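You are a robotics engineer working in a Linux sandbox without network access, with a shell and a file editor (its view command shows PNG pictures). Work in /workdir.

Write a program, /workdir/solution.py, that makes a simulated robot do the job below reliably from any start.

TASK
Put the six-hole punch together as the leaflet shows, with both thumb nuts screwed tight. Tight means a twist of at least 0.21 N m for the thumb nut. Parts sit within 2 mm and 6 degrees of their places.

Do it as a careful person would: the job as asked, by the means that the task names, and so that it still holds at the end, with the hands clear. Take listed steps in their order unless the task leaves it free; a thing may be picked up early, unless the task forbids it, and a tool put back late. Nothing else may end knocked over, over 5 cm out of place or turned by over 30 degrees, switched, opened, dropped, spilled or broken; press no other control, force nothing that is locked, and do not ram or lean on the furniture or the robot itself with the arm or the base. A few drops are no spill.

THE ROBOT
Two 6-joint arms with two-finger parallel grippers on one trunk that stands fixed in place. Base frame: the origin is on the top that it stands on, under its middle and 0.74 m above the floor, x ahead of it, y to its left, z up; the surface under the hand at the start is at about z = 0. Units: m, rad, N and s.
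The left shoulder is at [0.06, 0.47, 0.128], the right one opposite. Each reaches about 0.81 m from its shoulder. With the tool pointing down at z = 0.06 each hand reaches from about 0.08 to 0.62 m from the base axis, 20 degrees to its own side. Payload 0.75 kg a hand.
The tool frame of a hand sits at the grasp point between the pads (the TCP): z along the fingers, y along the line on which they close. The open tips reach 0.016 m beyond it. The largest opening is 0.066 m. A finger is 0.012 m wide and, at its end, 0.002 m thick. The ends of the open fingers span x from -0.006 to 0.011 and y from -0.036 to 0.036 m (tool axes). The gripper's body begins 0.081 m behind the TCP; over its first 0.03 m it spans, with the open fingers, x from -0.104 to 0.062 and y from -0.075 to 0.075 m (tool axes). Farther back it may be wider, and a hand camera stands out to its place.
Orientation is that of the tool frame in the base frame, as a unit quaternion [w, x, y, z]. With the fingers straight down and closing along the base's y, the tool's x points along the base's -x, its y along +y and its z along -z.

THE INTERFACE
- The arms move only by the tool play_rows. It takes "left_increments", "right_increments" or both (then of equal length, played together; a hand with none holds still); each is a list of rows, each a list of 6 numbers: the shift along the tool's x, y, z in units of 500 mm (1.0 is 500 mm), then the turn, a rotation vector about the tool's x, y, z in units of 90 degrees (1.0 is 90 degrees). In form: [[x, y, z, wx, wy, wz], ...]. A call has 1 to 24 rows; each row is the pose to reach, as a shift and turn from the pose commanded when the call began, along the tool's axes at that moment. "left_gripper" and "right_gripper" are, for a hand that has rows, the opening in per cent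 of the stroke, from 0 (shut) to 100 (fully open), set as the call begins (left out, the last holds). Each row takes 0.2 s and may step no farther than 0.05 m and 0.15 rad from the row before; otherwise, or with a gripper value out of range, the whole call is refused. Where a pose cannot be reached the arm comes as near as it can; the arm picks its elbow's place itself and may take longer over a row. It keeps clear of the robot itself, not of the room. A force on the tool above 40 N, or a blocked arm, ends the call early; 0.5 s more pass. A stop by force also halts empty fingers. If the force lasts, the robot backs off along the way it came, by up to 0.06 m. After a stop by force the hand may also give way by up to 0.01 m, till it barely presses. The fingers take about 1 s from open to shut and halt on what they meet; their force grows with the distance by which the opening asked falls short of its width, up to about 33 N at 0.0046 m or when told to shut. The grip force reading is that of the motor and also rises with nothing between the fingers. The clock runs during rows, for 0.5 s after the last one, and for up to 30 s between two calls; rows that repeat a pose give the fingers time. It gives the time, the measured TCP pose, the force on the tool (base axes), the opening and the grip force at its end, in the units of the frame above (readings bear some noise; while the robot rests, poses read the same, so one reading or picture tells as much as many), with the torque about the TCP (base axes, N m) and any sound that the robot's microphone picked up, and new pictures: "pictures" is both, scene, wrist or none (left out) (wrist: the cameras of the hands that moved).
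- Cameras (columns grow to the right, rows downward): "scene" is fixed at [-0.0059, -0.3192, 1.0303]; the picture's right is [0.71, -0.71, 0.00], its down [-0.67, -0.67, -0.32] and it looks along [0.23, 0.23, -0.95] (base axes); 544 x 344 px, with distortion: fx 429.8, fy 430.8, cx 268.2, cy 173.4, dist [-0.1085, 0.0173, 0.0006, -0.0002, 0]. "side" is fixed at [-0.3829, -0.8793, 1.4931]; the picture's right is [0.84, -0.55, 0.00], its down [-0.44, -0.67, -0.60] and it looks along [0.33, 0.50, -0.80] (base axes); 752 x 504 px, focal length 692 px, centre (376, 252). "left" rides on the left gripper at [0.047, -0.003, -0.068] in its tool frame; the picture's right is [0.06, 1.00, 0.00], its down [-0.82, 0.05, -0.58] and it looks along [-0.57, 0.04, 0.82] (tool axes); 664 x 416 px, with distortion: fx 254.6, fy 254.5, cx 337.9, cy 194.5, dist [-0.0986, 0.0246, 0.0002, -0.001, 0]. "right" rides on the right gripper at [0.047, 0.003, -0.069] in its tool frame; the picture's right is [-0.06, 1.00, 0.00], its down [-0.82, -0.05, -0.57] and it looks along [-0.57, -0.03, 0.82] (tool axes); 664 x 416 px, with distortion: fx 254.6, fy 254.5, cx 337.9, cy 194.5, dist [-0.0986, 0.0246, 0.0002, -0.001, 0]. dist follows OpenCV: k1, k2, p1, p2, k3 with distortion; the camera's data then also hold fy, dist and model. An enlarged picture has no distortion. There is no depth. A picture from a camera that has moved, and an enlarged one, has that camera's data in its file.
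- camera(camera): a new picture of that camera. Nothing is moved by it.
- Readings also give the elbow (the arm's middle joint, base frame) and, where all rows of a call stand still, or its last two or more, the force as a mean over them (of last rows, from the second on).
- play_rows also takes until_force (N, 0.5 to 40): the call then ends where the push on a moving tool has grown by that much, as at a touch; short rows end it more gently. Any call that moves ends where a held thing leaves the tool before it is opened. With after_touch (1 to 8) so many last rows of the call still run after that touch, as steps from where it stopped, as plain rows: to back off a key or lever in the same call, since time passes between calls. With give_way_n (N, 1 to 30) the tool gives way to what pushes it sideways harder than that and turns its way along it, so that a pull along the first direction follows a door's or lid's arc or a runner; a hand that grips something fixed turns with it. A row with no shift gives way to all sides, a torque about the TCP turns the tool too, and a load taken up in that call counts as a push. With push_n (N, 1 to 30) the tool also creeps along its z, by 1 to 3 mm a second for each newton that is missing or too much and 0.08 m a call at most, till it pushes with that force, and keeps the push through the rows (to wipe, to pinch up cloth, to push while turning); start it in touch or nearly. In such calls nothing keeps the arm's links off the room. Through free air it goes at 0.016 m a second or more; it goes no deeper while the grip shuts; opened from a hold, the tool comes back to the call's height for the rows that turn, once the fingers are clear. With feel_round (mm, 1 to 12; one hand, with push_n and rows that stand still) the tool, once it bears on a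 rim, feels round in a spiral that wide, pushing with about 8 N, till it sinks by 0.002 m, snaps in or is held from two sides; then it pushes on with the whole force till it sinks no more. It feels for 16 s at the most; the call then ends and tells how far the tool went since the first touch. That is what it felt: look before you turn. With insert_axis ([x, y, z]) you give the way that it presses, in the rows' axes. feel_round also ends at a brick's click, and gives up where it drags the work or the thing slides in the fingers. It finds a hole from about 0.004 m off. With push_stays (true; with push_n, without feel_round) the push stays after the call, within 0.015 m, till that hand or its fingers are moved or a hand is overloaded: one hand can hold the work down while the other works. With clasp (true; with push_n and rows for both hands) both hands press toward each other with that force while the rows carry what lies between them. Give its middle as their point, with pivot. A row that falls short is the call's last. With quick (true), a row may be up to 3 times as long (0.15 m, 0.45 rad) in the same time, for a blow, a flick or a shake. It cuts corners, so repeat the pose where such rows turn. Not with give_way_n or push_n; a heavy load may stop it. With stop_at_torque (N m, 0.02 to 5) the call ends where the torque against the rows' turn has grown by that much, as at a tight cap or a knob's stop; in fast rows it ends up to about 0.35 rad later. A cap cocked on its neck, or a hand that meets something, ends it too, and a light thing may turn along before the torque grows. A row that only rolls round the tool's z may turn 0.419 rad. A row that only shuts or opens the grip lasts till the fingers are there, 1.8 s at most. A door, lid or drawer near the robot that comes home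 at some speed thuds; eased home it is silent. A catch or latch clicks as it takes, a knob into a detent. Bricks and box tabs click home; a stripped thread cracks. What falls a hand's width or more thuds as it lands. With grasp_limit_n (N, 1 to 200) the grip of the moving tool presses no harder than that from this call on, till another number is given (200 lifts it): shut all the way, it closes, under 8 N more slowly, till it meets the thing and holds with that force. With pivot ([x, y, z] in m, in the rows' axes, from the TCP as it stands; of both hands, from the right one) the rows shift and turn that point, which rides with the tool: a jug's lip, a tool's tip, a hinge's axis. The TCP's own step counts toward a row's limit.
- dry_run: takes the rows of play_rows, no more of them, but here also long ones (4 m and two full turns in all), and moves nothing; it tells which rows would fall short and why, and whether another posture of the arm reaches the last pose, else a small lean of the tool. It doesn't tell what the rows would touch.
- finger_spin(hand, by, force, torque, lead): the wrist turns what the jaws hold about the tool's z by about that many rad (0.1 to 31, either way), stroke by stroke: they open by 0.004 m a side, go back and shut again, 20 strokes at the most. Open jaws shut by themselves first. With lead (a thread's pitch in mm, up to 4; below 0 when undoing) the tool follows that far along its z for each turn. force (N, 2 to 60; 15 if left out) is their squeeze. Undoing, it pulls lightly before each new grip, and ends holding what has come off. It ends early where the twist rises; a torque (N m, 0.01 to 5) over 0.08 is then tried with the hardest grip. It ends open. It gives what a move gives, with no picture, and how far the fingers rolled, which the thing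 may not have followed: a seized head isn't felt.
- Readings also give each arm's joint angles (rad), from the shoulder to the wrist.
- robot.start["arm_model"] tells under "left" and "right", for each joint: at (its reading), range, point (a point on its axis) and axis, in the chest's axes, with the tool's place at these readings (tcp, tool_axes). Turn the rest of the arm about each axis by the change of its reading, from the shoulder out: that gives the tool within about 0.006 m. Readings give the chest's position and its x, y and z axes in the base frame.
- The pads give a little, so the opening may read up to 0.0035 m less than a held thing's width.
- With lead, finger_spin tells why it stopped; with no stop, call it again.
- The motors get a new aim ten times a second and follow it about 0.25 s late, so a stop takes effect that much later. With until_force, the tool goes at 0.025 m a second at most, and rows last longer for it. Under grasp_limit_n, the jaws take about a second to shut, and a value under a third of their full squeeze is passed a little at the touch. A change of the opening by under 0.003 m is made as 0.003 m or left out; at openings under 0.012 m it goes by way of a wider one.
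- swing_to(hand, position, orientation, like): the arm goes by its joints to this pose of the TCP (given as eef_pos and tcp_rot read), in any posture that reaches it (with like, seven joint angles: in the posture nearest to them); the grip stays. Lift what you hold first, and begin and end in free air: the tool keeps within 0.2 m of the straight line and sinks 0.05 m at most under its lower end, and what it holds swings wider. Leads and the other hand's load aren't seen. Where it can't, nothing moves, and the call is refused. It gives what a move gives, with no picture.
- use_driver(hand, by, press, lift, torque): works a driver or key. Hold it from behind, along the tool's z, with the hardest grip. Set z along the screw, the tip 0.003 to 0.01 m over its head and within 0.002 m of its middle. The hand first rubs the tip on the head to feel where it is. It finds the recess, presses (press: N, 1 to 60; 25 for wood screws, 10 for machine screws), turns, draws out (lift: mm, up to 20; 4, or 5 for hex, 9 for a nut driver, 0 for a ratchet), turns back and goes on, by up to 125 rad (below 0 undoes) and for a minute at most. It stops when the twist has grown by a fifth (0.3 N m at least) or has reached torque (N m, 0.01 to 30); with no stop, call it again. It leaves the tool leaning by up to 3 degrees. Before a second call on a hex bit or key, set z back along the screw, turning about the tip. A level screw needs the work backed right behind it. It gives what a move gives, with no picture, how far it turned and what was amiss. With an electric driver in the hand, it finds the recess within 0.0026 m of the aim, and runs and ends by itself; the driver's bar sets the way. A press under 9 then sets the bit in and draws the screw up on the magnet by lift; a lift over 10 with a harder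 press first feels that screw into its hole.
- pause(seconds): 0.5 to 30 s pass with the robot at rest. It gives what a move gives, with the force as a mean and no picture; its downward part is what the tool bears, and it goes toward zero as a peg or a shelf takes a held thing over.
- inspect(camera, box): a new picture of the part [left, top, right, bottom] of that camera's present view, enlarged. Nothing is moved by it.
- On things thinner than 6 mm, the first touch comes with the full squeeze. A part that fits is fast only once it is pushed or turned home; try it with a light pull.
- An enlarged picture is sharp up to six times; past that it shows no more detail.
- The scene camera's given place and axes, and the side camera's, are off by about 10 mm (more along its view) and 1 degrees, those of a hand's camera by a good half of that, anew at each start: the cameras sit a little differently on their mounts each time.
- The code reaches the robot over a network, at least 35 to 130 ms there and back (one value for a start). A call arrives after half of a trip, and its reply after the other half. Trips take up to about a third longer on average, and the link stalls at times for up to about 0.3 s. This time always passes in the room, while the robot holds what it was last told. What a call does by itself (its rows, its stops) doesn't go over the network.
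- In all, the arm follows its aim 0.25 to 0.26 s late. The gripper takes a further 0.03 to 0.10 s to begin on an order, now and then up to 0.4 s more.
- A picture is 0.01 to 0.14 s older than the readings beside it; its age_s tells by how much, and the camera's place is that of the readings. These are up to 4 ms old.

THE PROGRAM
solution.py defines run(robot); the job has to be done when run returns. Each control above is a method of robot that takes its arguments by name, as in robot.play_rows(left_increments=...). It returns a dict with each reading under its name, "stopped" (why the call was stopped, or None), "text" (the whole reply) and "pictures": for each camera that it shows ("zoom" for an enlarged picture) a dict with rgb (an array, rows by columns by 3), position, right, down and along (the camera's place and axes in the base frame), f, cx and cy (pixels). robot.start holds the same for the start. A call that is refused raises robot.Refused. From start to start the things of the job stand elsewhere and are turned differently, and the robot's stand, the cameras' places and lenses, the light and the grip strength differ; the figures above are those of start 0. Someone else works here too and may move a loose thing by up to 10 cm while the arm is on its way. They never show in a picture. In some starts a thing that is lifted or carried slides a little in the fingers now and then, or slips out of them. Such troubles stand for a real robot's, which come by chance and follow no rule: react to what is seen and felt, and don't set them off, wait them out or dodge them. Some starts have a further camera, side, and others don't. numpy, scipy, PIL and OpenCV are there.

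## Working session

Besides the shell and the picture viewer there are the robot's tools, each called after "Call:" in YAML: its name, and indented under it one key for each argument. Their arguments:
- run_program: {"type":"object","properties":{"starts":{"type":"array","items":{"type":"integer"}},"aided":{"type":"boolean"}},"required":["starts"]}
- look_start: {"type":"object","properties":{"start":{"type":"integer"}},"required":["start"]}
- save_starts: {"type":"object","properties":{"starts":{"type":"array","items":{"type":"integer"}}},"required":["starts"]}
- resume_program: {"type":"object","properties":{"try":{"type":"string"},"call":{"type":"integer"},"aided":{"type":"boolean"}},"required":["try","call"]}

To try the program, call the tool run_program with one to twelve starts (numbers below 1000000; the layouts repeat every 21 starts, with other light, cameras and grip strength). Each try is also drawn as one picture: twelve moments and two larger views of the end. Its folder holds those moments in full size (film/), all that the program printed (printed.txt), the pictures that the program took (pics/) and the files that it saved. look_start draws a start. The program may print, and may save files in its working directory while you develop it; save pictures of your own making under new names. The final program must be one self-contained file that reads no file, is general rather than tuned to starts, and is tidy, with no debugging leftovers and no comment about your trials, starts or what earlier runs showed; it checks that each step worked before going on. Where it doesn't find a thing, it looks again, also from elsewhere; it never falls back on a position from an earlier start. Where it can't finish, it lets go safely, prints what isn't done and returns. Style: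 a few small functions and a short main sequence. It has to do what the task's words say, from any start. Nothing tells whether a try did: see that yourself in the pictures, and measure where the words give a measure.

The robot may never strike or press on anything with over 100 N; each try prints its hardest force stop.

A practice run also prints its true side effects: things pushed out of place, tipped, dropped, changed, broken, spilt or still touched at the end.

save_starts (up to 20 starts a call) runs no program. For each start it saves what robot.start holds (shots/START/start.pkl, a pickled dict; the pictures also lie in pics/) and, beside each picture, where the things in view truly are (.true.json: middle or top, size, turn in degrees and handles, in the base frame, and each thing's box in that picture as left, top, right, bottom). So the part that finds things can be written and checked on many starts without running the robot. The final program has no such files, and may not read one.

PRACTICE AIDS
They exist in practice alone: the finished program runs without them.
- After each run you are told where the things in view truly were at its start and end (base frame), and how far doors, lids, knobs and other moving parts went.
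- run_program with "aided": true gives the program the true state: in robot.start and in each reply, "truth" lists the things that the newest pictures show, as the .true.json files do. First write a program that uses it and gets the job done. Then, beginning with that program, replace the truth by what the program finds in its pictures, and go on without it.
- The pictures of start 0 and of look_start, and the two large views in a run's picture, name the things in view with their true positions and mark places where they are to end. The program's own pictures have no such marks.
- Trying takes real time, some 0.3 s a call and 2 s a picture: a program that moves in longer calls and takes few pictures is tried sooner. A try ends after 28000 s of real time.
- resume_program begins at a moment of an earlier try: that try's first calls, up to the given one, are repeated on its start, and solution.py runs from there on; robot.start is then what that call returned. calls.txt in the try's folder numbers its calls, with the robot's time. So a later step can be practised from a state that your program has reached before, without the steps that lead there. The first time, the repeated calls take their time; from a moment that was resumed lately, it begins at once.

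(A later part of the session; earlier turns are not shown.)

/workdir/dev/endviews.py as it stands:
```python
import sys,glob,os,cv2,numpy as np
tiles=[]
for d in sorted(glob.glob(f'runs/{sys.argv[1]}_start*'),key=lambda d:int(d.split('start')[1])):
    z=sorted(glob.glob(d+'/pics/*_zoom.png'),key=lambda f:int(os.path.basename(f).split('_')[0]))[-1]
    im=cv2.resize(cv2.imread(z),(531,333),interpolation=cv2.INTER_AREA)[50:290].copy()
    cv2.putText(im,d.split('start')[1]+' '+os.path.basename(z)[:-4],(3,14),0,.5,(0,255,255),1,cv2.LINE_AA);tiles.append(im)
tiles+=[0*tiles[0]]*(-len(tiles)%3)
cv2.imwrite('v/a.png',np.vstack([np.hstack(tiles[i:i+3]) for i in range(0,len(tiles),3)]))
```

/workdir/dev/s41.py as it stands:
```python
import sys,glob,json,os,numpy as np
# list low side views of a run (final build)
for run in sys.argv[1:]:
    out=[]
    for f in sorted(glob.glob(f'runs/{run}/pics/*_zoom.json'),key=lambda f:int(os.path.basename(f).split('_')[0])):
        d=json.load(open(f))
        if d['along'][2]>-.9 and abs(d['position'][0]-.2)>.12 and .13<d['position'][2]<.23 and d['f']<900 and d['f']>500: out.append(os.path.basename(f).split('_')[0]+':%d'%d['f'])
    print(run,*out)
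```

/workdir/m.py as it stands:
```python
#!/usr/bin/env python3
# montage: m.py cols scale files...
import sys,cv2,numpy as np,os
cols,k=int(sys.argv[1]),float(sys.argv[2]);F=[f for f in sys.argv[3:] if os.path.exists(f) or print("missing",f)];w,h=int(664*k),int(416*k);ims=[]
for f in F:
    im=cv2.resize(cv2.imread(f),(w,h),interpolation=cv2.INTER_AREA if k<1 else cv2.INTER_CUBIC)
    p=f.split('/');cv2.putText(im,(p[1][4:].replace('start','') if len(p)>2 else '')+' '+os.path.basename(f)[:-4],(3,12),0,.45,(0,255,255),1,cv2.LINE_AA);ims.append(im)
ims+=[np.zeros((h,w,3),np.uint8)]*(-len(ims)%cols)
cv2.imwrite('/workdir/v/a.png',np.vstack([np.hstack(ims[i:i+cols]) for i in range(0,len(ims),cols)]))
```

View /workdir/v/a.png

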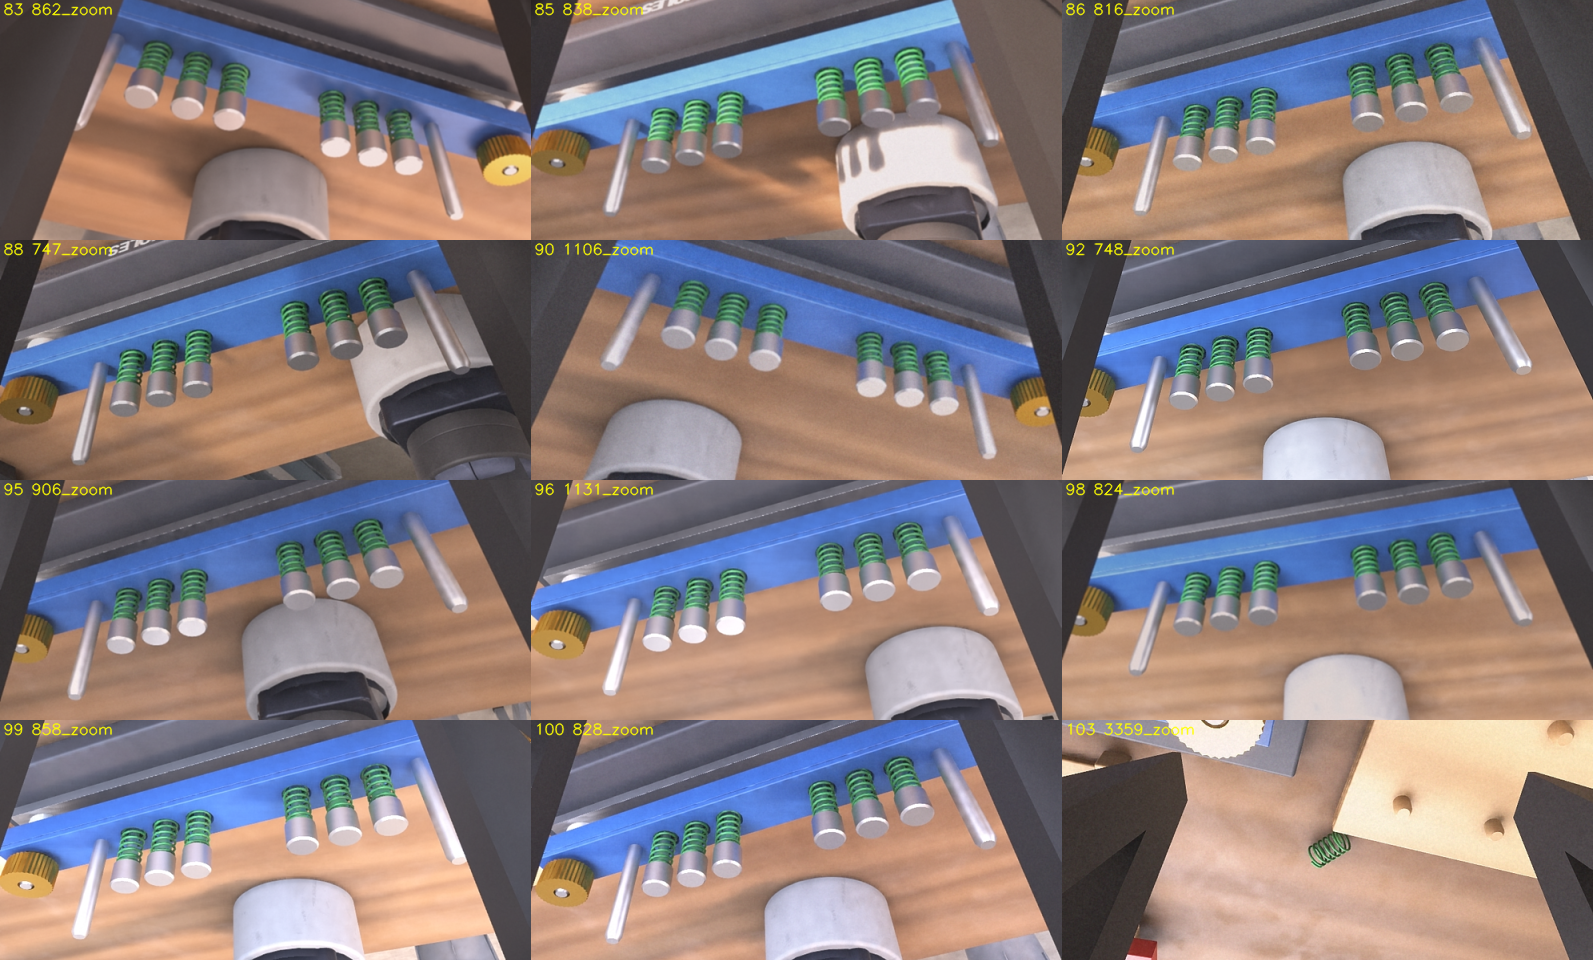

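Call:
run_program:
  starts: [103,124,117,104,87,89,91,93,94,97,101,102]

```text
start 103: the program ran to its end; ended at 1786 s after 843 calls; force stops 0; side effects: none; picture: runs/021_start103/film.png
truly, at the start (base frame, m): punch foot middle [0.209, -0.054, 0.029], turned -91.0 degrees; die plate middle [0.288, -0.05, 0.015], turned -90.0 degrees; guide bar middle [0.346, -0.05, 0.042], turned -90.0 degrees; press bar middle [0.401, -0.05, 0.03], turned -90.0 degrees; punch spring middle [0.137, 0.202, 0.016], turned 131.0 degrees; punch spring middle [0.295, 0.127, 0.006], turned -125.0 degrees; punch spring middle [0.111, 0.356, 0.01], turned 123.0 degrees; punch spring middle [0.413, 0.161, 0.01], turned 105.0 degrees; punch spring middle [0.122, -0.003, 0.01], turned -2.0 degrees; punch spring middle [0.204, 0.343, 0.01], turned 132.0 degrees; spacer collar middle [0.359, 0.186, 0.004], turned 167.0 degrees; punch pin middle [0.321, -0.333, 0.02], turned 57.0 degrees; punch pin middle [0.339, -0.218, 0.02], turned 97.0 degrees; punch pin middle [0.022, -0.179, 0.02], turned -34.0 degrees; punch pin middle [0.31, -0.45, 0.02], turned 25.0 degrees; punch pin middle [0.259, -0.45, 0.02], turned 35.0 degrees
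truly, at the end (base frame, m): punch foot middle [0.209, -0.054, 0.029], turned -91.0 degrees; die plate middle [0.209, -0.054, 0.019], turned -90.0 degrees; guide bar middle [0.209, -0.054, 0.06], turned -91.0 degrees; press bar middle [0.209, -0.053, 0.088], turned -91.0 degrees; punch spring middle [0.21, -0.028, 0.051], turned 112.0 degrees; punch spring middle [0.209, -0.079, 0.051], turned -114.0 degrees; punch spring middle [0.209, -0.117, 0.051], turned -117.0 degrees; punch spring middle [0.21, -0.009, 0.051], turned 67.0 degrees; punch spring middle [0.209, -0.099, 0.051], turned 15.0 degrees; punch spring middle [0.21, 0.01, 0.051], turned 98.0 degrees; spacer collar middle [0.21, 0.072, 0.026], turned 150.0 degrees; punch pin middle [0.209, -0.079, 0.051], turned 101.0 degrees; punch pin middle [0.209, -0.099, 0.051], turned 128.0 degrees; punch pin middle [0.21, -0.028, 0.051], turned -50.0 degrees; punch pin middle [0.21, 0.01, 0.051], turned 100.0 degrees; punch pin middle [0.208, -0.117, 0.051], turned 94.0 degrees
The punch is put together.

start 124: the program ran to its end; ended at 1634 s after 781 calls; force stops 0; side effects: none; picture: runs/021_start124/film.png
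truly, at the start (base frame, m): punch foot middle [0.209, -0.054, 0.029], turned -91.0 degrees; die plate middle [0.288, -0.05, 0.015], turned -90.0 degrees; guide bar middle [0.346, -0.05, 0.042], turned -90.0 degrees; press bar middle [0.401, -0.05, 0.03], turned -90.0 degrees; punch spring middle [0.137, 0.202, 0.016], turned 131.0 degrees; punch spring middle [0.295, 0.127, 0.006], turned -125.0 degrees; punch spring middle [0.111, 0.356, 0.01], turned 123.0 degrees; punch spring middle [0.413, 0.161, 0.01], turned 105.0 degrees; punch spring middle [0.122, -0.003, 0.01], turned -2.0 degrees; punch spring middle [0.204, 0.343, 0.01], turned 132.0 degrees; spacer collar middle [0.359, 0.186, 0.004], turned 167.0 degrees; punch pin middle [0.321, -0.333, 0.02], turned 57.0 degrees; punch pin middle [0.339, -0.217, 0.02], turned 97.0 degrees; punch pin middle [0.023, -0.179, 0.02], turned -34.0 degrees; punch pin middle [0.31, -0.45, 0.02], turned 25.0 degrees; punch pin middle [0.259, -0.449, 0.02], turned 35.0 degrees
truly, at the end (base frame, m): punch foot middle [0.209, -0.054, 0.029], turned -91.0 degrees; die plate middle [0.209, -0.053, 0.019], turned -90.0 degrees; guide bar middle [0.209, -0.053, 0.06], turned -91.0 degrees; press bar middle [0.209, -0.053, 0.088], turned -90.0 degrees; punch spring middle [0.21, 0.01, 0.051], turned 143.0 degrees; punch spring middle [0.209, -0.079, 0.051], turned -113.0 degrees; punch spring middle [0.21, -0.028, 0.051], turned -88.0 degrees; punch spring middle [0.209, -0.097, 0.051], turned 172.0 degrees; punch spring middle [0.208, -0.117, 0.051], turned -51.0 degrees; punch spring middle [0.21, -0.009, 0.051], turned 86.0 degrees; spacer collar middle [0.211, 0.072, 0.026], turned 149.0 degrees; punch pin middle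 [0.21, 0.01, 0.051], turned 103.0 degrees; punch pin middle [0.209, -0.098, 0.051], turned 126.0 degrees; punch pin middle [0.209, -0.079, 0.051], turned -50.0 degrees; punch pin middle [0.209, -0.009, 0.051], turned 100.0 degrees; punch pin middle [0.208, -0.117, 0.051], turned 94.0 degrees
The punch is put together.

start 117: the program ran to its end; ended at 1864 s after 913 calls; force stops 0; side effects: none; picture: runs/021_start117/film.png
truly, at the start (base frame, m): punch foot middle [0.2, 0.05, 0.029], turned -90.0 degrees; die plate middle [0.289, 0.057, 0.015], turned -89.0 degrees; guide bar middle [0.347, 0.058, 0.042], turned -89.0 degrees; press bar middle [0.402, 0.059, 0.03], turned -89.0 degrees; punch spring middle [0.017, 0.191, 0.01], turned 147.0 degrees; punch spring middle [0.366, 0.25, 0.01], turned -49.0 degrees; punch spring middle [0.105, 0.233, 0.01], turned -123.0 degrees; punch spring middle [0.066, 0.197, 0.01], turned -44.0 degrees; punch spring middle [0.067, 0.306, 0.01], turned -98.0 degrees; punch spring middle [0.119, 0.09, 0.01], turned 74.0 degrees; spacer collar middle [0.416, 0.254, 0.004], turned 73.0 degrees; punch pin middle [0.292, -0.179, 0.02], turned 101.0 degrees; punch pin middle [0.115, -0.158, 0.026], turned 126.0 degrees; punch pin middle [0.26, -0.349, 0.02], turned 23.0 degrees; punch pin middle [0.143, -0.276, 0.02], turned -118.0 degrees; punch pin middle [0.337, -0.275, 0.02], turned 141.0 degrees
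truly, at the end (base frame, m): punch foot middle [0.2, 0.05, 0.029], turned -90.0 degrees; die plate middle [0.2, 0.051, 0.019], turned -90.0 degrees; guide bar middle [0.2, 0.051, 0.06], turned 90.0 degrees; press bar middle [0.201, 0.05, 0.088], turned -90.0 degrees; punch spring middle [0.201, 0.006, 0.051], turned 161.0 degrees; punch spring middle [0.2, 0.025, 0.051], turned -113.0 degrees; punch spring middle [0.2, 0.076, 0.051], turned -111.0 degrees; punch spring middle [0.201, -0.013, 0.051], turned -44.0 degrees; punch spring middle [0.2, 0.095, 0.051], turned -102.0 degrees; punch spring middle [0.2, 0.115, 0.051], turned 96.0 degrees; spacer collar middle [0.2, 0.176, 0.026], turned 45.0 degrees; punch pin middle [0.2, 0.096, 0.051], turned 70.0 degrees; punch pin middle [0.2, 0.114, 0.051], turned 158.0 degrees; punch pin middle [0.2, -0.013, 0.051], turned 67.0 degrees; punch pin middle [0.2, 0.076, 0.051], turned -109.0 degrees; punch pin middle [0.201, 0.006, 0.051], turned 65.0 degrees
Setback: the pin is not where it was
Setback: the pin is not where it was
The punch is put together.

start 104: the program ran to its end; ended at 1703 s after 802 calls; force stops 0; side effects: none; picture: runs/021_start104/film.png
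truly, at the start (base frame, m): punch foot middle [0.156, 0.047, 0.029], turned -87.0 degrees; die plate middle [0.292, 0.039, 0.015], turned -94.0 degrees; guide bar middle [0.35, 0.035, 0.042], turned -94.0 degrees; press bar middle [0.412, 0.13, 0.028], turned 82.0 degrees; punch spring middle [0.253, 0.283, 0.02], turned -149.0 degrees; punch spring middle [-0.022, 0.114, 0.01], turned -31.0 degrees; punch spring middle [0.038, 0.285, 0.01], turned -13.0 degrees; punch spring middle [0.354, 0.326, 0.01], turned 163.0 degrees; punch spring middle [0.242, 0.246, 0.02], turned 77.0 degrees; punch spring middle [0.29, 0.207, 0.01], turned -162.0 degrees; spacer collar middle [0.231, 0.488, 0.004], turned 97.0 degrees; punch pin middle [0.354, -0.241, 0.02], turned 115.0 degrees; punch pin middle [0.017, -0.269, 0.02], turned 24.0 degrees; punch pin middle [0.348, -0.143, 0.02], turned 129.0 degrees; punch pin middle [0.059, -0.064, 0.02], turned 28.0 degrees; punch pin middle [0.314, -0.295, 0.02], turned -5.0 degrees
truly, at the end (base frame, m): punch foot middle [0.156, 0.047, 0.029], turned -87.0 degrees; die plate middle [0.156, 0.048, 0.019], turned -87.0 degrees; guide bar middle [0.156, 0.048, 0.06], turned -87.0 degrees; press bar middle [0.156, 0.048, 0.088], turned 93.0 degrees; punch spring middle [0.154, 0.092, 0.051], turned 116.0 degrees; punch spring middle [0.158, 0.003, 0.051], turned -134.0 degrees; punch spring middle [0.159, -0.016, 0.051], turned -16.0 degrees; punch spring middle [0.158, 0.022, 0.051], turned 114.0 degrees; punch spring middle [0.153, 0.111, 0.051], turned 80.0 degrees; punch spring middle [0.155, 0.073, 0.051], turned 160.0 degrees; spacer collar middle [0.15, 0.173, 0.026], turned 8.0 degrees; punch pin middle [0.155, 0.073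, 0.051], turned 111.0 degrees; punch pin middle [0.158, 0.003, 0.051], turned -3.0 degrees; punch pin middle [0.154, 0.092, 0.051], turned -19.0 degrees; punch pin middle [0.159, -0.016, 0.051], turned 120.0 degrees; punch pin middle [0.158, 0.022, 0.051], turned 46.0 degrees
Setback: the press bar is not where it was
The punch is put together.

start 87: the program ran to its end; ended at 1852 s after 867 calls; force stops 0; side effects: none; picture: runs/021_start87/film.png
truly, at the start (base frame, m): punch foot middle [0.128, -0.015, 0.029], turned -95.0 degrees; die plate middle [0.228, 0.021, 0.015], turned -87.0 degrees; guide bar middle [0.286, 0.024, 0.042], turned -87.0 degrees; press bar middle [0.341, 0.026, 0.03], turned -87.0 degrees; punch spring middle [0.443, 0.073, 0.01], turned -12.0 degrees; punch spring middle [0.159, 0.303, 0.02], turned -12.0 degrees; punch spring middle [0.364, 0.208, 0.01], turned -101.0 degrees; punch spring middle [0.275, 0.254, 0.01], turned -28.0 degrees; punch spring middle [0.013, 0.117, 0.01], turned 157.0 degrees; punch spring middle [0.121, 0.22, 0.012], turned -89.0 degrees; spacer collar middle [-0.025, 0.33, 0.004], turned 152.0 degrees; punch pin middle [-0.008, -0.205, 0.02], turned 147.0 degrees; punch pin middle [0.26, -0.442, 0.02], turned -140.0 degrees; punch pin middle [0.257, -0.387, 0.02], turned -149.0 degrees; punch pin middle [-0.037, -0.307, 0.02], turned 23.0 degrees; punch pin middle [0.344, -0.291, 0.02], turned 145.0 degrees
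truly, at the end (base frame, m): punch foot middle [0.128, -0.015, 0.029], turned -95.0 degrees; die plate middle [0.127, -0.014, 0.019], turned -95.0 degrees; guide bar middle [0.128, -0.015, 0.06], turned -95.0 degrees; press bar middle [0.128, -0.015, 0.088], turned -95.0 degrees; punch spring middle [0.124, -0.06, 0.051], turned 152.0 degrees; punch spring middle [0.122, -0.078, 0.051], turned 169.0 degrees; punch spring middle [0.133, 0.048, 0.051], turned -125.0 degrees; punch spring middle [0.131, 0.03, 0.051], turned -29.0 degrees; punch spring middle [0.129, 0.011, 0.051], turned 71.0 degrees; punch spring middle [0.126, -0.04, 0.051], turned 108.0 degrees; punch pin middle [0.126, -0.04, 0.051], turned 98.0 degrees; punch pin middle [0.133, 0.048, 0.051], turned 31.0 degrees; punch pin middle [0.131, 0.029, 0.051], turned -109.0 degrees; punch pin middle [0.124, -0.06, 0.051], turned -76.0 degrees; punch pin middle [0.129, 0.011, 0.051], turned -41.0 degrees; punch pin middle [0.122, -0.078, 0.051], turned 140.0 degrees
Setback: the thumb nut is not where it was
The punch is put together.

start 89: the program ran to its end; ended at 3684 s after 1850 calls; force stops 0; side effects: none; picture: runs/021_start89/film.png
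truly, at the start (base frame, m): punch foot middle [0.174, 0.066, 0.029], turned -97.0 degrees; die plate middle [0.282, 0.072, 0.015], turned -89.0 degrees; guide bar middle [0.34, 0.073, 0.042], turned -89.0 degrees; press bar middle [0.474, 0.142, 0.02], turned 16.0 degrees; punch spring middle [0.466, 0.271, 0.01], turned -88.0 degrees; punch spring middle [0.405, 0.357, 0.01], turned 45.0 degrees; punch spring middle [0.377, 0.252, 0.01], turned -119.0 degrees; punch spring middle [0.065, 0.114, 0.01], turned 24.0 degrees; punch spring middle [0.291, 0.332, 0.02], turned 165.0 degrees; spacer collar middle [0.45, 0.227, 0.004], turned -6.0 degrees; punch pin middle [0.409, -0.086, 0.02], turned 159.0 degrees; punch pin middle [0.381, -0.138, 0.02], turned -74.0 degrees; punch pin middle [0.263, -0.108, 0.02], turned -115.0 degrees; punch pin middle [0.035, -0.247, 0.02], turned 14.0 degrees; punch pin middle [0.204, -0.34, 0.02], turned -108.0 degrees; punch pin middle [0.357, -0.341, 0.02], turned 136.0 degrees
truly, at the end (base frame, m): punch foot middle [0.174, 0.066, 0.029], turned -96.0 degrees; die plate middle [0.174, 0.066, 0.019], turned -96.0 degrees; guide bar middle [0.174, 0.066, 0.06], turned -96.0 degrees; press bar middle [0.474, 0.142, 0.02], turned 16.0 degrees; punch spring middle [0.171, 0.041, 0.051], turned -163.0 degrees; punch spring middle [0.168, 0.022, 0.051], turned 79.0 degrees; punch spring middle [0.167, 0.003, 0.051], turned -73.0 degrees; punch spring middle [0.179, 0.11, 0.051], turned 177.0 degrees; punch spring middle [0.181, 0.13, 0.051], turned 2.0 degrees; punch spring middle [0.177, 0.092, 0.051], turned 106.0 degrees; spacer collar middle [0.189, 0.191, 0.026], turned -44.0 degrees; punch pin middle [0.181, 0.129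, 0.051], turned -161.0 degrees; punch pin middle [0.169, 0.022, 0.051], turned -110.0 degrees; punch pin middle [0.179, 0.11, 0.051], turned 58.0 degrees; punch pin middle [0.171, 0.041, 0.051], turned -26.0 degrees; punch pin middle [0.069, 0.02, 0.006], turned -97.0 degrees
Setback: a pin is not in its seat
Setback: a spring has left its pocket
Setback: no spring is to be seen where a hand can take it
Setback: the right hand is blocked
Setback: no pin is to be seen where a hand can take it
Setback: no pin is to be seen where a hand can take it
Setback: no pin is to be seen where a hand can take it
Setback: no pin is to be seen where a hand can take it
Setback: no pin is to be seen where a hand can take it
Setback: no pin is to be seen where a hand can take it
Setback: no pin is to be seen where a hand can take it
Setback: no pin is to be seen where a hand can take it
Setback: no pin is to be seen where a hand can take it
Setback: no pin is to be seen where a hand can take it
Setback: no pin is to be seen where a hand can take it
Setback: no pin is to be seen where a hand can take it
Setback: no pin is to be seen where a hand can take it
Setback: no pin is to be seen where a hand can take it
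Setback: no pin is to be seen where a hand can take it
Not done: pin, press bar

start 91: the program ran to its end; ended at 1843 s after 852 calls; force stops 0; side effects: none; picture: runs/021_start91/film.png
truly, at the start (base frame, m): punch foot middle [0.19, 0.064, 0.029], turned -84.0 degrees; die plate middle [0.289, 0.04, 0.015], turned -91.0 degrees; guide bar middle [0.347, 0.039, 0.042], turned -91.0 degrees; press bar middle [0.402, 0.038, 0.03], turned -91.0 degrees; punch spring middle [0.023, 0.267, 0.01], turned 35.0 degrees; punch spring middle [0.405, 0.225, 0.01], turned 130.0 degrees; punch spring middle [0.429, 0.299, 0.01], turned -174.0 degrees; spacer collar middle [0.477, 0.1, 0.004], turned 174.0 degrees; punch pin middle [0.348, -0.131, 0.02], turned 132.0 degrees; punch pin middle [0.113, -0.289, 0.02], turned 102.0 degrees; punch pin middle [0.172, -0.12, 0.02], turned -163.0 degrees; punch pin middle [0.419, -0.103, 0.02], turned 43.0 degrees; punch pin middle [0.091, -0.216, 0.02], turned -168.0 degrees; punch pin middle [0.05, -0.083, 0.02], turned 23.0 degrees; spacer collar middle [0.155, -0.371, 0.004], turned 94.0 degrees; thumb nut middle [-0.012, 0.174, 0.007], turned 18.0 degrees
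truly, at the end (base frame, m): punch foot middle [0.19, 0.064, 0.029], turned -84.0 degrees; die plate middle [0.19, 0.064, 0.019], turned -84.0 degrees; guide bar middle [0.191, 0.064, 0.06], turned 96.0 degrees; press bar middle [0.191, 0.064, 0.088], turned -84.0 degrees; punch spring middle [0.184, 0.127, 0.051], turned -166.0 degrees; punch spring middle [0.188, 0.09, 0.051], turned -31.0 degrees; punch spring middle [0.197, 0.001, 0.051], turned -136.0 degrees; punch spring middle [0.186, 0.109, 0.051], turned 95.0 degrees; punch spring middle [0.193, 0.039, 0.051], turned 134.0 degrees; punch spring middle [0.196, 0.021, 0.051], turned -122.0 degrees; punch pin middle [0.188, 0.089, 0.051], turned 155.0 degrees; punch pin middle [0.196, 0.02, 0.051], turned 48.0 degrees; punch pin middle [0.186, 0.108, 0.051], turned 72.0 degrees; punch pin middle [0.193, 0.039, 0.051], turned -130.0 degrees; punch pin middle [0.197, 0.001, 0.051], turned -101.0 degrees; punch pin middle [0.184, 0.127, 0.051], turned -63.0 degrees
Setback: the left hand is blocked
The punch is put together.

start 93: the program ran to its end; ended at 1692 s after 793 calls; force stops 0; side effects: none; picture: runs/021_start93/film.png
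truly, at the start (base frame, m): punch foot middle [0.199, -0.039, 0.029], turned -92.0 degrees; die plate middle [0.29, -0.043, 0.015], turned -90.0 degrees; guide bar middle [0.106, -0.027, 0.03], turned 87.0 degrees; press bar middle [0.403, -0.042, 0.03], turned -90.0 degrees; punch spring middle [0.331, 0.094, 0.01], turned 29.0 degrees; punch spring middle [0.399, 0.217, 0.01], turned 117.0 degrees; punch spring middle [0.294, 0.18, 0.01], turned -160.0 degrees; punch spring middle [0.431, 0.083, 0.01], turned 76.0 degrees; punch spring middle [0.334, -0.066, 0.01], turned -59.0 degrees; punch spring middle [0.352, 0.339, 0.01], turned -136.0 degrees; spacer collar middle [0.349, 0.233, 0.004], turned -16.0 degrees; punch pin middle [0.048, -0.204, 0.02], turned 87.0 degrees; punch pin middle [0.355, -0.241, 0.02], turned -140.0 degrees; punch pin middle [0.118, -0.32, 0.02], turned -87.0 degrees; punch pin middle [0.354, -0.294, 0.02], turned -3.0 degrees; punch pin middle [0.083, -0.327, 0.02], turned -170.0 degrees
truly, at the end (base frame, m): punch foot middle [0.199, -0.039, 0.029], turned -92.0 degrees; die plate middle [0.199, -0.039, 0.019], turned -92.0 degrees; guide bar middle [0.2, -0.039, 0.06], turned 88.0 degrees; press bar middle [0.2, -0.038, 0.088], turned -92.0 degrees; punch spring middle [0.201, 0.006, 0.051], turned -1.0 degrees; punch spring middle [0.2, -0.013, 0.051], turned 66.0 degrees; punch spring middle [0.202, 0.025, 0.051], turned -164.0 degrees; punch spring middle [0.198, -0.064, 0.051], turned 22.0 degrees; punch spring middle [0.198, -0.083, 0.051], turned -25.0 degrees; punch spring middle [0.198, -0.103, 0.051], turned -70.0 degrees; spacer collar middle [0.204, 0.087, 0.026], turned -54.0 degrees; punch pin middle [0.201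, 0.006, 0.051], turned 71.0 degrees; punch pin middle [0.198, -0.103, 0.051], turned -119.0 degrees; punch pin middle [0.201, -0.013, 0.051], turned -89.0 degrees; punch pin middle [0.202, 0.025, 0.051], turned 55.0 degrees; punch pin middle [0.198, -0.084, 0.051], turned -165.0 degrees
The punch is put together.

start 94: the program ran to its end; ended at 1837 s after 863 calls; force stops 0; side effects: none; picture: runs/021_start94/film.png
truly, at the start (base frame, m): punch foot middle [0.205, 0.068, 0.029], turned -89.0 degrees; die plate middle [0.287, 0.063, 0.015], turned -90.0 degrees; guide bar middle [0.345, 0.063, 0.042], turned -90.0 degrees; press bar middle [0.4, 0.063, 0.03], turned -90.0 degrees; punch spring middle [0.069, 0.26, 0.01], turned -131.0 degrees; punch spring middle [0.404, 0.289, 0.01], turned 128.0 degrees; punch spring middle [0.392, 0.215, 0.01], turned -175.0 degrees; punch spring middle [0.068, 0.303, 0.01], turned -12.0 degrees; punch spring middle [0.517, 0.074, 0.01], turned -22.0 degrees; punch spring middle [0.323, 0.355, 0.01], turned -117.0 degrees; spacer collar middle [0.463, 0.133, 0.004], turned -1.0 degrees; punch pin middle [0.305, -0.309, 0.02], turned 71.0 degrees; punch pin middle [0.361, -0.222, 0.02], turned 5.0 degrees; punch pin middle [0.095, -0.237, 0.02], turned 103.0 degrees; punch pin middle [0.321, -0.105, 0.02], turned -114.0 degrees; punch pin middle [0.166, -0.231, 0.026], turned 6.0 degrees
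truly, at the end (base frame, m): punch foot middle [0.205, 0.068, 0.029], turned -89.0 degrees; die plate middle [0.205, 0.068, 0.019], turned -89.0 degrees; guide bar middle [0.205, 0.069, 0.06], turned -89.0 degrees; press bar middle [0.204, 0.069, 0.088], turned 91.0 degrees; punch spring middle [0.204, 0.132, 0.051], turned -81.0 degrees; punch spring middle [0.205, 0.025, 0.051], turned 57.0 degrees; punch spring middle [0.204, 0.114, 0.051], turned 111.0 degrees; punch spring middle [0.205, 0.094, 0.051], turned -19.0 degrees; punch spring middle [0.205, 0.043, 0.051], turned -25.0 degrees; punch spring middle [0.206, 0.005, 0.051], turned -112.0 degrees; spacer collar middle [0.203, 0.194, 0.026], turned -62.0 degrees; punch pin middle [0.205, 0.024, 0.051], turned 147.0 degrees; punch pin middle [0.205, 0.005, 0.051], turned 7.0 degrees; punch pin middle [0.205, 0.094, 0.051], turned 28.0 degrees; punch pin middle [0.205, 0.043, 0.051], turned -9.0 degrees; punch pin middle [0.205, 0.113, 0.051], turned 19.0 degrees
Setback: the right arm was stopped in row 8 (right hand): the held thing left the tool; the command
Setback: no spring is to be seen where a hand can take it
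The punch is put together.

start 97: the program ran to its end; ended at 3575 s after 1713 calls; force stops 0; side effects: none; picture: runs/021_start97/film.png
truly, at the start (base frame, m): punch foot middle [0.158, 0.059, 0.029], turned 104.0 degrees; die plate middle [0.288, 0.053, 0.015], turned -91.0 degrees; guide bar middle [0.346, 0.052, 0.042], turned -91.0 degrees; press bar middle [0.401, 0.051, 0.03], turned -91.0 degrees; punch spring middle [0.286, 0.328, 0.02], turned 65.0 degrees; punch spring middle [0.505, 0.163, 0.01], turned -27.0 degrees; punch spring middle [0.337, 0.376, 0.01], turned -82.0 degrees; punch spring middle [0.376, 0.25, 0.01], turned 105.0 degrees; punch spring middle [0.056, 0.281, 0.01], turned -175.0 degrees; punch spring middle [0.107, 0.333, 0.01], turned -79.0 degrees; spacer collar middle [0.386, 0.322, 0.004], turned 96.0 degrees; punch pin middle [0.199, -0.319, 0.02], turned -137.0 degrees; punch pin middle [0.021, -0.21, 0.02], turned 111.0 degrees; punch pin middle [0.396, -0.116, 0.02], turned 179.0 degrees; punch pin middle [0.318, -0.327, 0.02], turned 18.0 degrees; punch pin middle [0.093, -0.23, 0.02], turned -18.0 degrees
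truly, at the end (base frame, m): punch foot middle [0.158, 0.059, 0.029], turned 104.0 degrees; die plate middle [0.159, 0.059, 0.019], turned -76.0 degrees; guide bar middle [0.159, 0.059, 0.06], turned -76.0 degrees; press bar middle [0.159, 0.058, 0.088], turned -76.0 degrees; punch spring middle [0.165, 0.033, 0.051], turned -98.0 degrees; punch spring middle [0.173, -0.003, 0.051], turned -158.0 degrees; punch spring middle [0.169, 0.015, 0.051], turned -9.0 degrees; punch spring middle [0.152, 0.084, 0.051], turned 59.0 degrees; punch spring middle [0.143, 0.121, 0.051], turned 170.0 degrees; punch spring middle [0.148, 0.102, 0.051], turned -81.0 degrees; spacer collar middle [0.129, 0.181, 0.026], turned 36.0 degrees; punch pin middle [0.148, 0.102, 0.051], turned 148.0 degrees; punch pin middle [0.144, 0.121, 0.051], turned 111.0 degrees; punch pin middle [0.164, 0.034, 0.051], turned 133.0 degrees; punch pin middle [0.169, 0.015, 0.051], turned 92.0 degrees; punch pin middle [0.153, 0.084, 0.051], turned -6.0 degrees
Setback: the spring has not stayed in its place
Setback: the spring has not stayed in its place
Setback: the spring is not where it was
Setback: the spring is not where it was
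Setback: the spring has not stayed in its place
Setback: the spring has not stayed in its place
Setback: the spring has not stayed in its place
Setback: the spring is not where it was
Setback: the spring is not where it was
Setback: the spring is not where it was
Setback: the spring is not where it was
Setback: the spring is not where it was
Setback: the spring is not where it was
The punch is put together.

start 101: the program ran to its end; ended at 1724 s after 839 calls; force stops 0; side effects: none; picture: runs/021_start101/film.png
truly, at the start (base frame, m): punch foot middle [0.198, -0.04, 0.029], turned -88.0 degrees; die plate middle [0.288, -0.05, 0.015], turned -90.0 degrees; guide bar middle [0.346, -0.05, 0.042], turned -90.0 degrees; press bar middle [0.401, -0.05, 0.03], turned -90.0 degrees; punch spring middle [0.315, 0.134, 0.01], turned 154.0 degrees; punch spring middle [0.36, 0.125, 0.01], turned 143.0 degrees; punch spring middle [0.376, 0.187, 0.01], turned -119.0 degrees; punch spring middle [0.33, 0.28, 0.01], turned 120.0 degrees; punch spring middle [0.018, 0.151, 0.01], turned -18.0 degrees; punch spring middle [0.162, 0.191, 0.016], turned -137.0 degrees; spacer collar middle [0.459, 0.022, 0.004], turned -30.0 degrees; punch pin middle [0.263, -0.411, 0.02], turned 160.0 degrees; punch pin middle [0.372, -0.264, 0.02], turned 104.0 degrees; punch pin middle [0.345, -0.448, 0.02], turned -173.0 degrees; punch pin middle [0.066, -0.301, 0.02], turned 160.0 degrees; punch pin middle [0.316, -0.237, 0.02], turned -109.0 degrees
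truly, at the end (base frame, m): punch foot middle [0.198, -0.041, 0.029], turned -89.0 degrees; die plate middle [0.198, -0.041, 0.019], turned -89.0 degrees; guide bar middle [0.198, -0.041, 0.06], turned 91.0 degrees; press bar middle [0.198, -0.04, 0.088], turned -89.0 degrees; punch spring middle [0.199, -0.066, 0.051], turned 117.0 degrees; punch spring middle [0.199, -0.085, 0.051], turned 69.0 degrees; punch spring middle [0.196, 0.023, 0.051], turned 174.0 degrees; punch spring middle [0.197, 0.004, 0.051], turned 24.0 degrees; punch spring middle [0.197, -0.015, 0.051], turned 88.0 degrees; punch spring middle [0.199, -0.104, 0.051], turned 13.0 degrees; spacer collar middle [0.195, 0.085, 0.026], turned 16.0 degrees; punch pin middle [0.198, -0.015, 0.051], turned -129.0 degrees; punch pin middle [0.199, -0.085, 0.051], turned -135.0 degrees; punch pin middle [0.2, -0.104, 0.051], turned -142.0 degrees; punch pin middle [0.198, -0.066, 0.051], turned 157.0 degrees; punch pin middle [0.197, 0.004, 0.051], turned -168.0 degrees
Setback: the spacer collar is not where it was
Setback: the right arm was stopped in row 12 (right hand): the held thing left the tool; the comman
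The punch is put together.

start 102: the program ran to its end; ended at 1571 s after 755 calls; force stops 0; side effects: none; picture: runs/021_start102/film.png
truly, at the start (base frame, m): punch foot middle [0.201, 0.065, 0.029], turned -89.0 degrees; die plate middle [0.288, 0.05, 0.015], turned -90.0 degrees; guide bar middle [0.346, 0.05, 0.042], turned -90.0 degrees; press bar middle [0.401, 0.05, 0.03], turned -90.0 degrees; punch spring middle [0.08, 0.295, 0.01], turned 176.0 degrees; punch spring middle [0.01, 0.259, 0.01], turned -39.0 degrees; punch spring middle [0.081, 0.349, 0.01], turned -127.0 degrees; punch spring middle [0.106, 0.03, 0.01], turned -80.0 degrees; punch spring middle [0.114, 0.146, 0.01], turned -45.0 degrees; punch spring middle [0.461, 0.18, 0.01], turned 89.0 degrees; spacer collar middle [0.382, 0.282, 0.004], turned -153.0 degrees; punch pin middle [0.072, -0.063, 0.02], turned 44.0 degrees; punch pin middle [0.317, -0.317, 0.02], turned 71.0 degrees; punch pin middle [0.056, -0.275, 0.02], turned -74.0 degrees; punch pin middle [0.364, -0.255, 0.02], turned -176.0 degrees; punch pin middle [0.353, -0.193, 0.02], turned -8.0 degrees
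truly, at the end (base frame, m): punch foot middle [0.201, 0.065, 0.029], turned -89.0 degrees; die plate middle [0.201, 0.066, 0.019], turned -89.0 degrees; guide bar middle [0.201, 0.065, 0.06], turned -89.0 degrees; press bar middle [0.201, 0.064, 0.088], turned -89.0 degrees; punch spring middle [0.2, 0.128, 0.051], turned -155.0 degrees; punch spring middle [0.203, 0.021, 0.051], turned -21.0 degrees; punch spring middle [0.201, 0.09, 0.051], turned -156.0 degrees; punch spring middle [0.202, 0.04, 0.051], turned 175.0 degrees; punch spring middle [0.2, 0.109, 0.051], turned -69.0 degrees; punch spring middle [0.203, 0.001, 0.051], turned 23.0 degrees; spacer collar middle [0.199, 0.191, 0.026], turned 179.0 degrees; punch pin middle [0.2, 0.128, 0.051], turned 14.0 degrees; punch pin middle [0.2, 0.109, 0.051], turned -38.0 degrees; punch pin middle [0.202, 0.039, 0.051], turned -89.0 degrees; punch pin middle [0.203, 0.002, 0.051], turned -134.0 degrees; punch pin middle [0.202, 0.021, 0.051], turned 23.0 degrees
The punch is put together.
```

```bash
cd /workdir; cmp solution.py final_021.py && cmp solution.py runs/021_start102/solution.py && echo "solution.py is the file of run 021"
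python3 dev/endviews.py 021; cat runs/021_start94/printed.txt runs/021_start101/printed.txt
```

```text
solution.py is the file of run 021
Setback: the right arm was stopped in row 8 (right hand): the held thing left the tool; the command
Setback: no spring is to be seen where a hand can take it
The punch is put together.
Setback: the spacer collar is not where it was
Setback: the right arm was stopped in row 12 (right hand): the held thing left the tool; the comman
The punch is put together.
```

View /workdir/runs/021_start89/film.png

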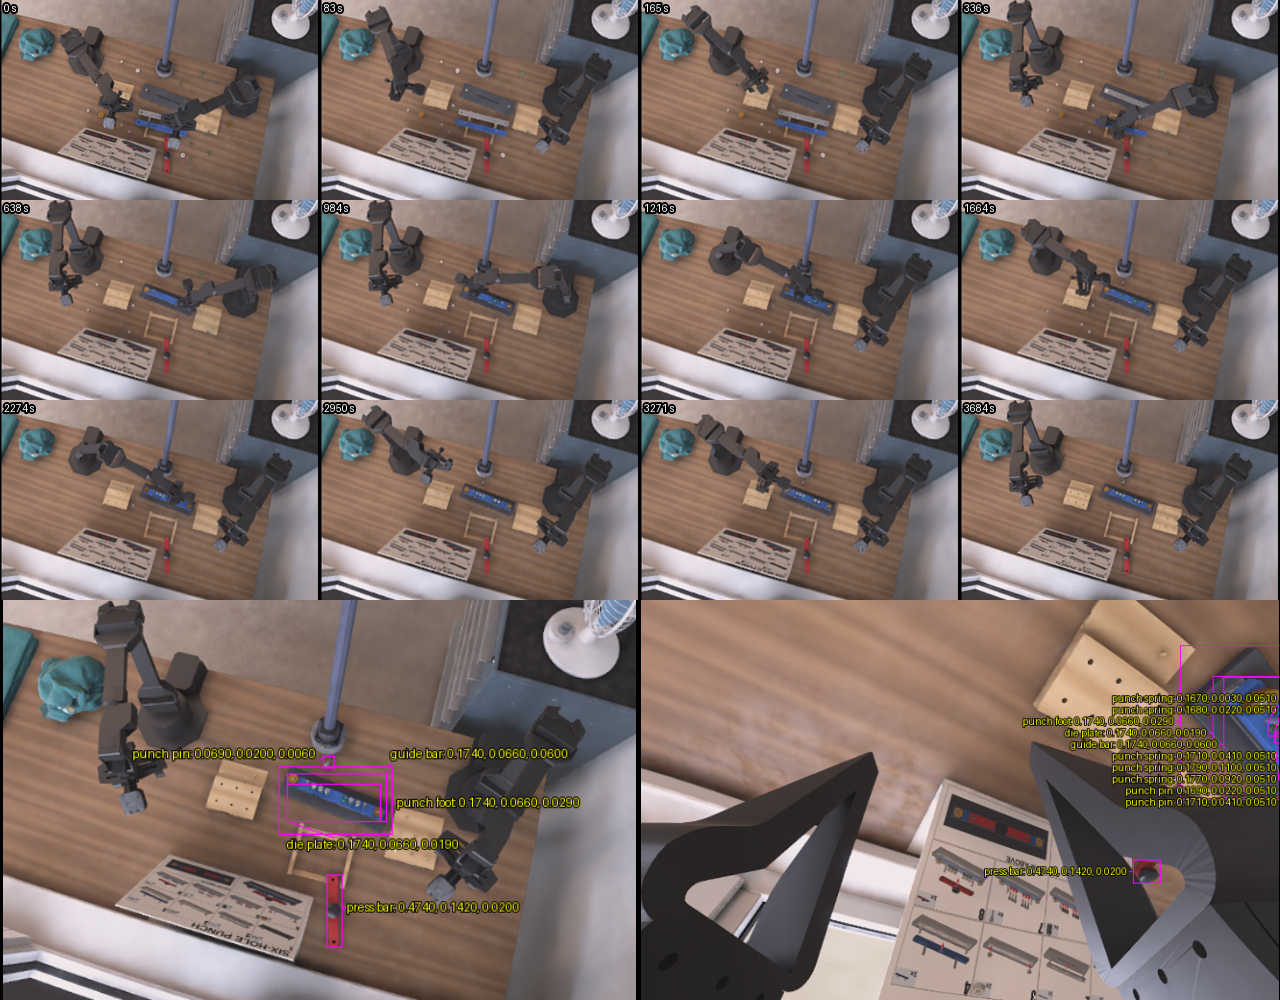

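View /workdir/v/a.png

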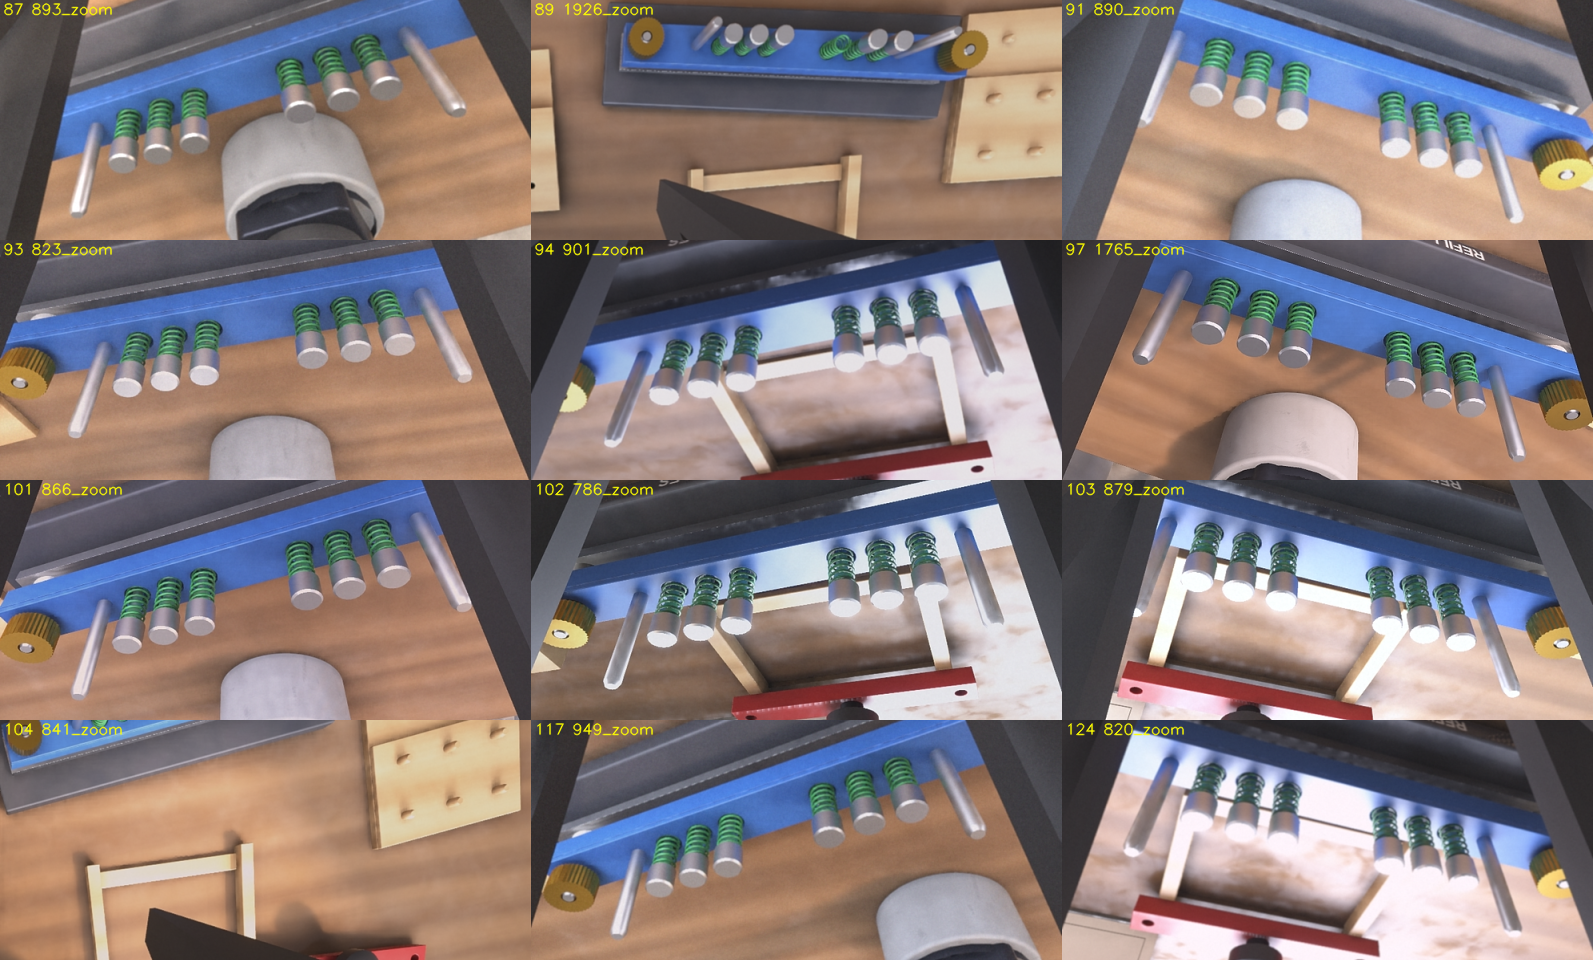

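```bash
cd /workdir; for s in 89 97; do echo == $s; awk '$1>=380 && $1<=1150 {printf "%s%s", substr($4,1,1), ($1%100==0?"["$1"]":"")}' runs/021_start$s/calls.txt | sed -E 's/(p+i{1,2}){12,}/<SURVEY>/g'; echo; ls runs/021_start$s/pics | grep png | grep -v zoom | sort -n | awk -F_ '$1>=380 {printf "%s%s ",$1,substr($2,1,1)}'; echo; done
```

```text
== 89
pspppppppppppppcppdpi[400]pppppscippppppippipidpippppppppcipppppippippipidpipppppppcippppippipidpippppppcippppppppppippipidppi[500]pppppppcipspppppppppippipidpipppppcippppppppippipipdpipppppppppppppppppppcipppppppppppipipippippippp[600]psippipipipipipiipiipiipiipsiipiipiippiipiipiipiipiipiipiipipipsipipipipipipidpipppppppppppscipppppp[700]pppppppppppipipippippippcipppipppppppppppppppppppppipipippiipsiipiipiipiipiipiippiipsiipiipiipiipiip[800]iipipipppipiipiipiipiipiipsiipiippiipiipiipiipiipsiipiipipipppipipipidpipppppppsipipipiipiipiipiipsi[900]i<SURVEY>dppsippppppipppppppdppipppppcippppppippippipdpippppppppscipppppi[1000]pipppspipdpipppppcipppppppppppipippppsipdpipppppcipppppppppipippppipsdpipppppppcippppppipippppsipdpi[1100]ppppppcippppppppipipppppipipiipsiipiipiipiipiipiip
396l 414l 442l 455l 481l 509l 530l 561l 589l 629r 752r 785r 1030r 1059r 1084r 1116r 1147r 1175r 
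== 97
ppppppppppppcppdpippp[400]ppppcipppppippipidpippppppcipppppppippipidpipppppci<SURVEY>[500]ipiipiipiipippipidpipppppcippppippipidppippppppppci<SURVEY>[600]piipiipiipiipipipid<SURVEY>psiipiipiipiipiipiipipippidpipppipipppipiipii[700]<SURVEY>pdpippppppppipppppppdpipppppcippppppppppippippppcipppppp[800]<SURVEY>pdpipppppppipppppppppdpippppppippppppppp[900]pdpippppppppppcipppppppippipppipipipiipsii<SURVEY>dpipppppppcippp[1000]ppppippippidpipppppppci<SURVEY>pdppippp[1100]i<SURVEY>
395l 412l 440l 454l 477l 501l 579l 604l 833l 854l 979l 1061r 1088l 1566r 1591r 1613r 1640r 1666r 1696r 1721r 1750r 1768l 1776l 1783l 1785l 1788l 
```

```bash
cd /workdir; python3 dev/s41.py 021_start104 021_start89; ls runs/021_start104/pics | grep png | sort -n | awk -F_ '$1>=735 && $1<=790 {printf "%s%s ",$1,substr($2,1,1)}'; echo; ls runs/021_start89/pics | grep png | sort -n | awk -F_ '$1>=585 && $1<=665 || $1>=725 && $1<=825 || $1>=900 && $1<=1030 {printf "%s%s ",$1,substr($2,1,1)}'
```

```text
021_start104 113:604 469:548 569:545 596:548 658:555 720:551 748:548 783:569 794:628 796:592
021_start89 469:566 497:566 520:565 548:562 579:574 604:554 659:592 662:582 664:578 666:632 725:551 735:600 1044:580 1074:569 1106:580 1134:583 1164:574 1193:585 1734:649
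740z 743z 748z 751z 758r 759z 766z 769z 772z 776z 778z 783z 788l 
589l 590z 599z 602z 604z 608z 629r 630z 642z 644z 646z 649z 653z 659z 662z 664z 725z 727z 729z 731z 733z 735z 738z 752r 753z 771z 773z 775z 778z 781z 785r 786z 790z 812z 814z 816z 819z 820z 823z 824z 900z 901z 903z 904z 906z 907z 909z 910z 913z 914z 916z 917z 919z 921z 926z 928z 930z 932z 935z 944z 946z 948z 950z 951z 953z 954z 956z 957z 959z 960z 963z 964z 967z 968z 970z 971z 974z 975z 977z 978z 980z 981z 983z 984z 986z 987z 989z 990z 992z 993z 995z 998z 1000z 1006z 1013z 1024z 1030r 
```

```bash
cd /workdir; P=runs/021_start89/pics; ./m.py 4 .6 runs/021_start104/pics/783_zoom.png $P/{604_zoom,629_right,642_zoom,653_zoom,659_zoom,662_zoom,725_zoom,731_zoom,738_zoom,752_right,753_zoom,773_zoom,778_zoom,781_zoom,785_right,790_zoom,812_zoom,814_zoom,816_zoom,935_zoom,944_zoom,1000_zoom,1006_zoom}.png
```

```text
(no output)
```

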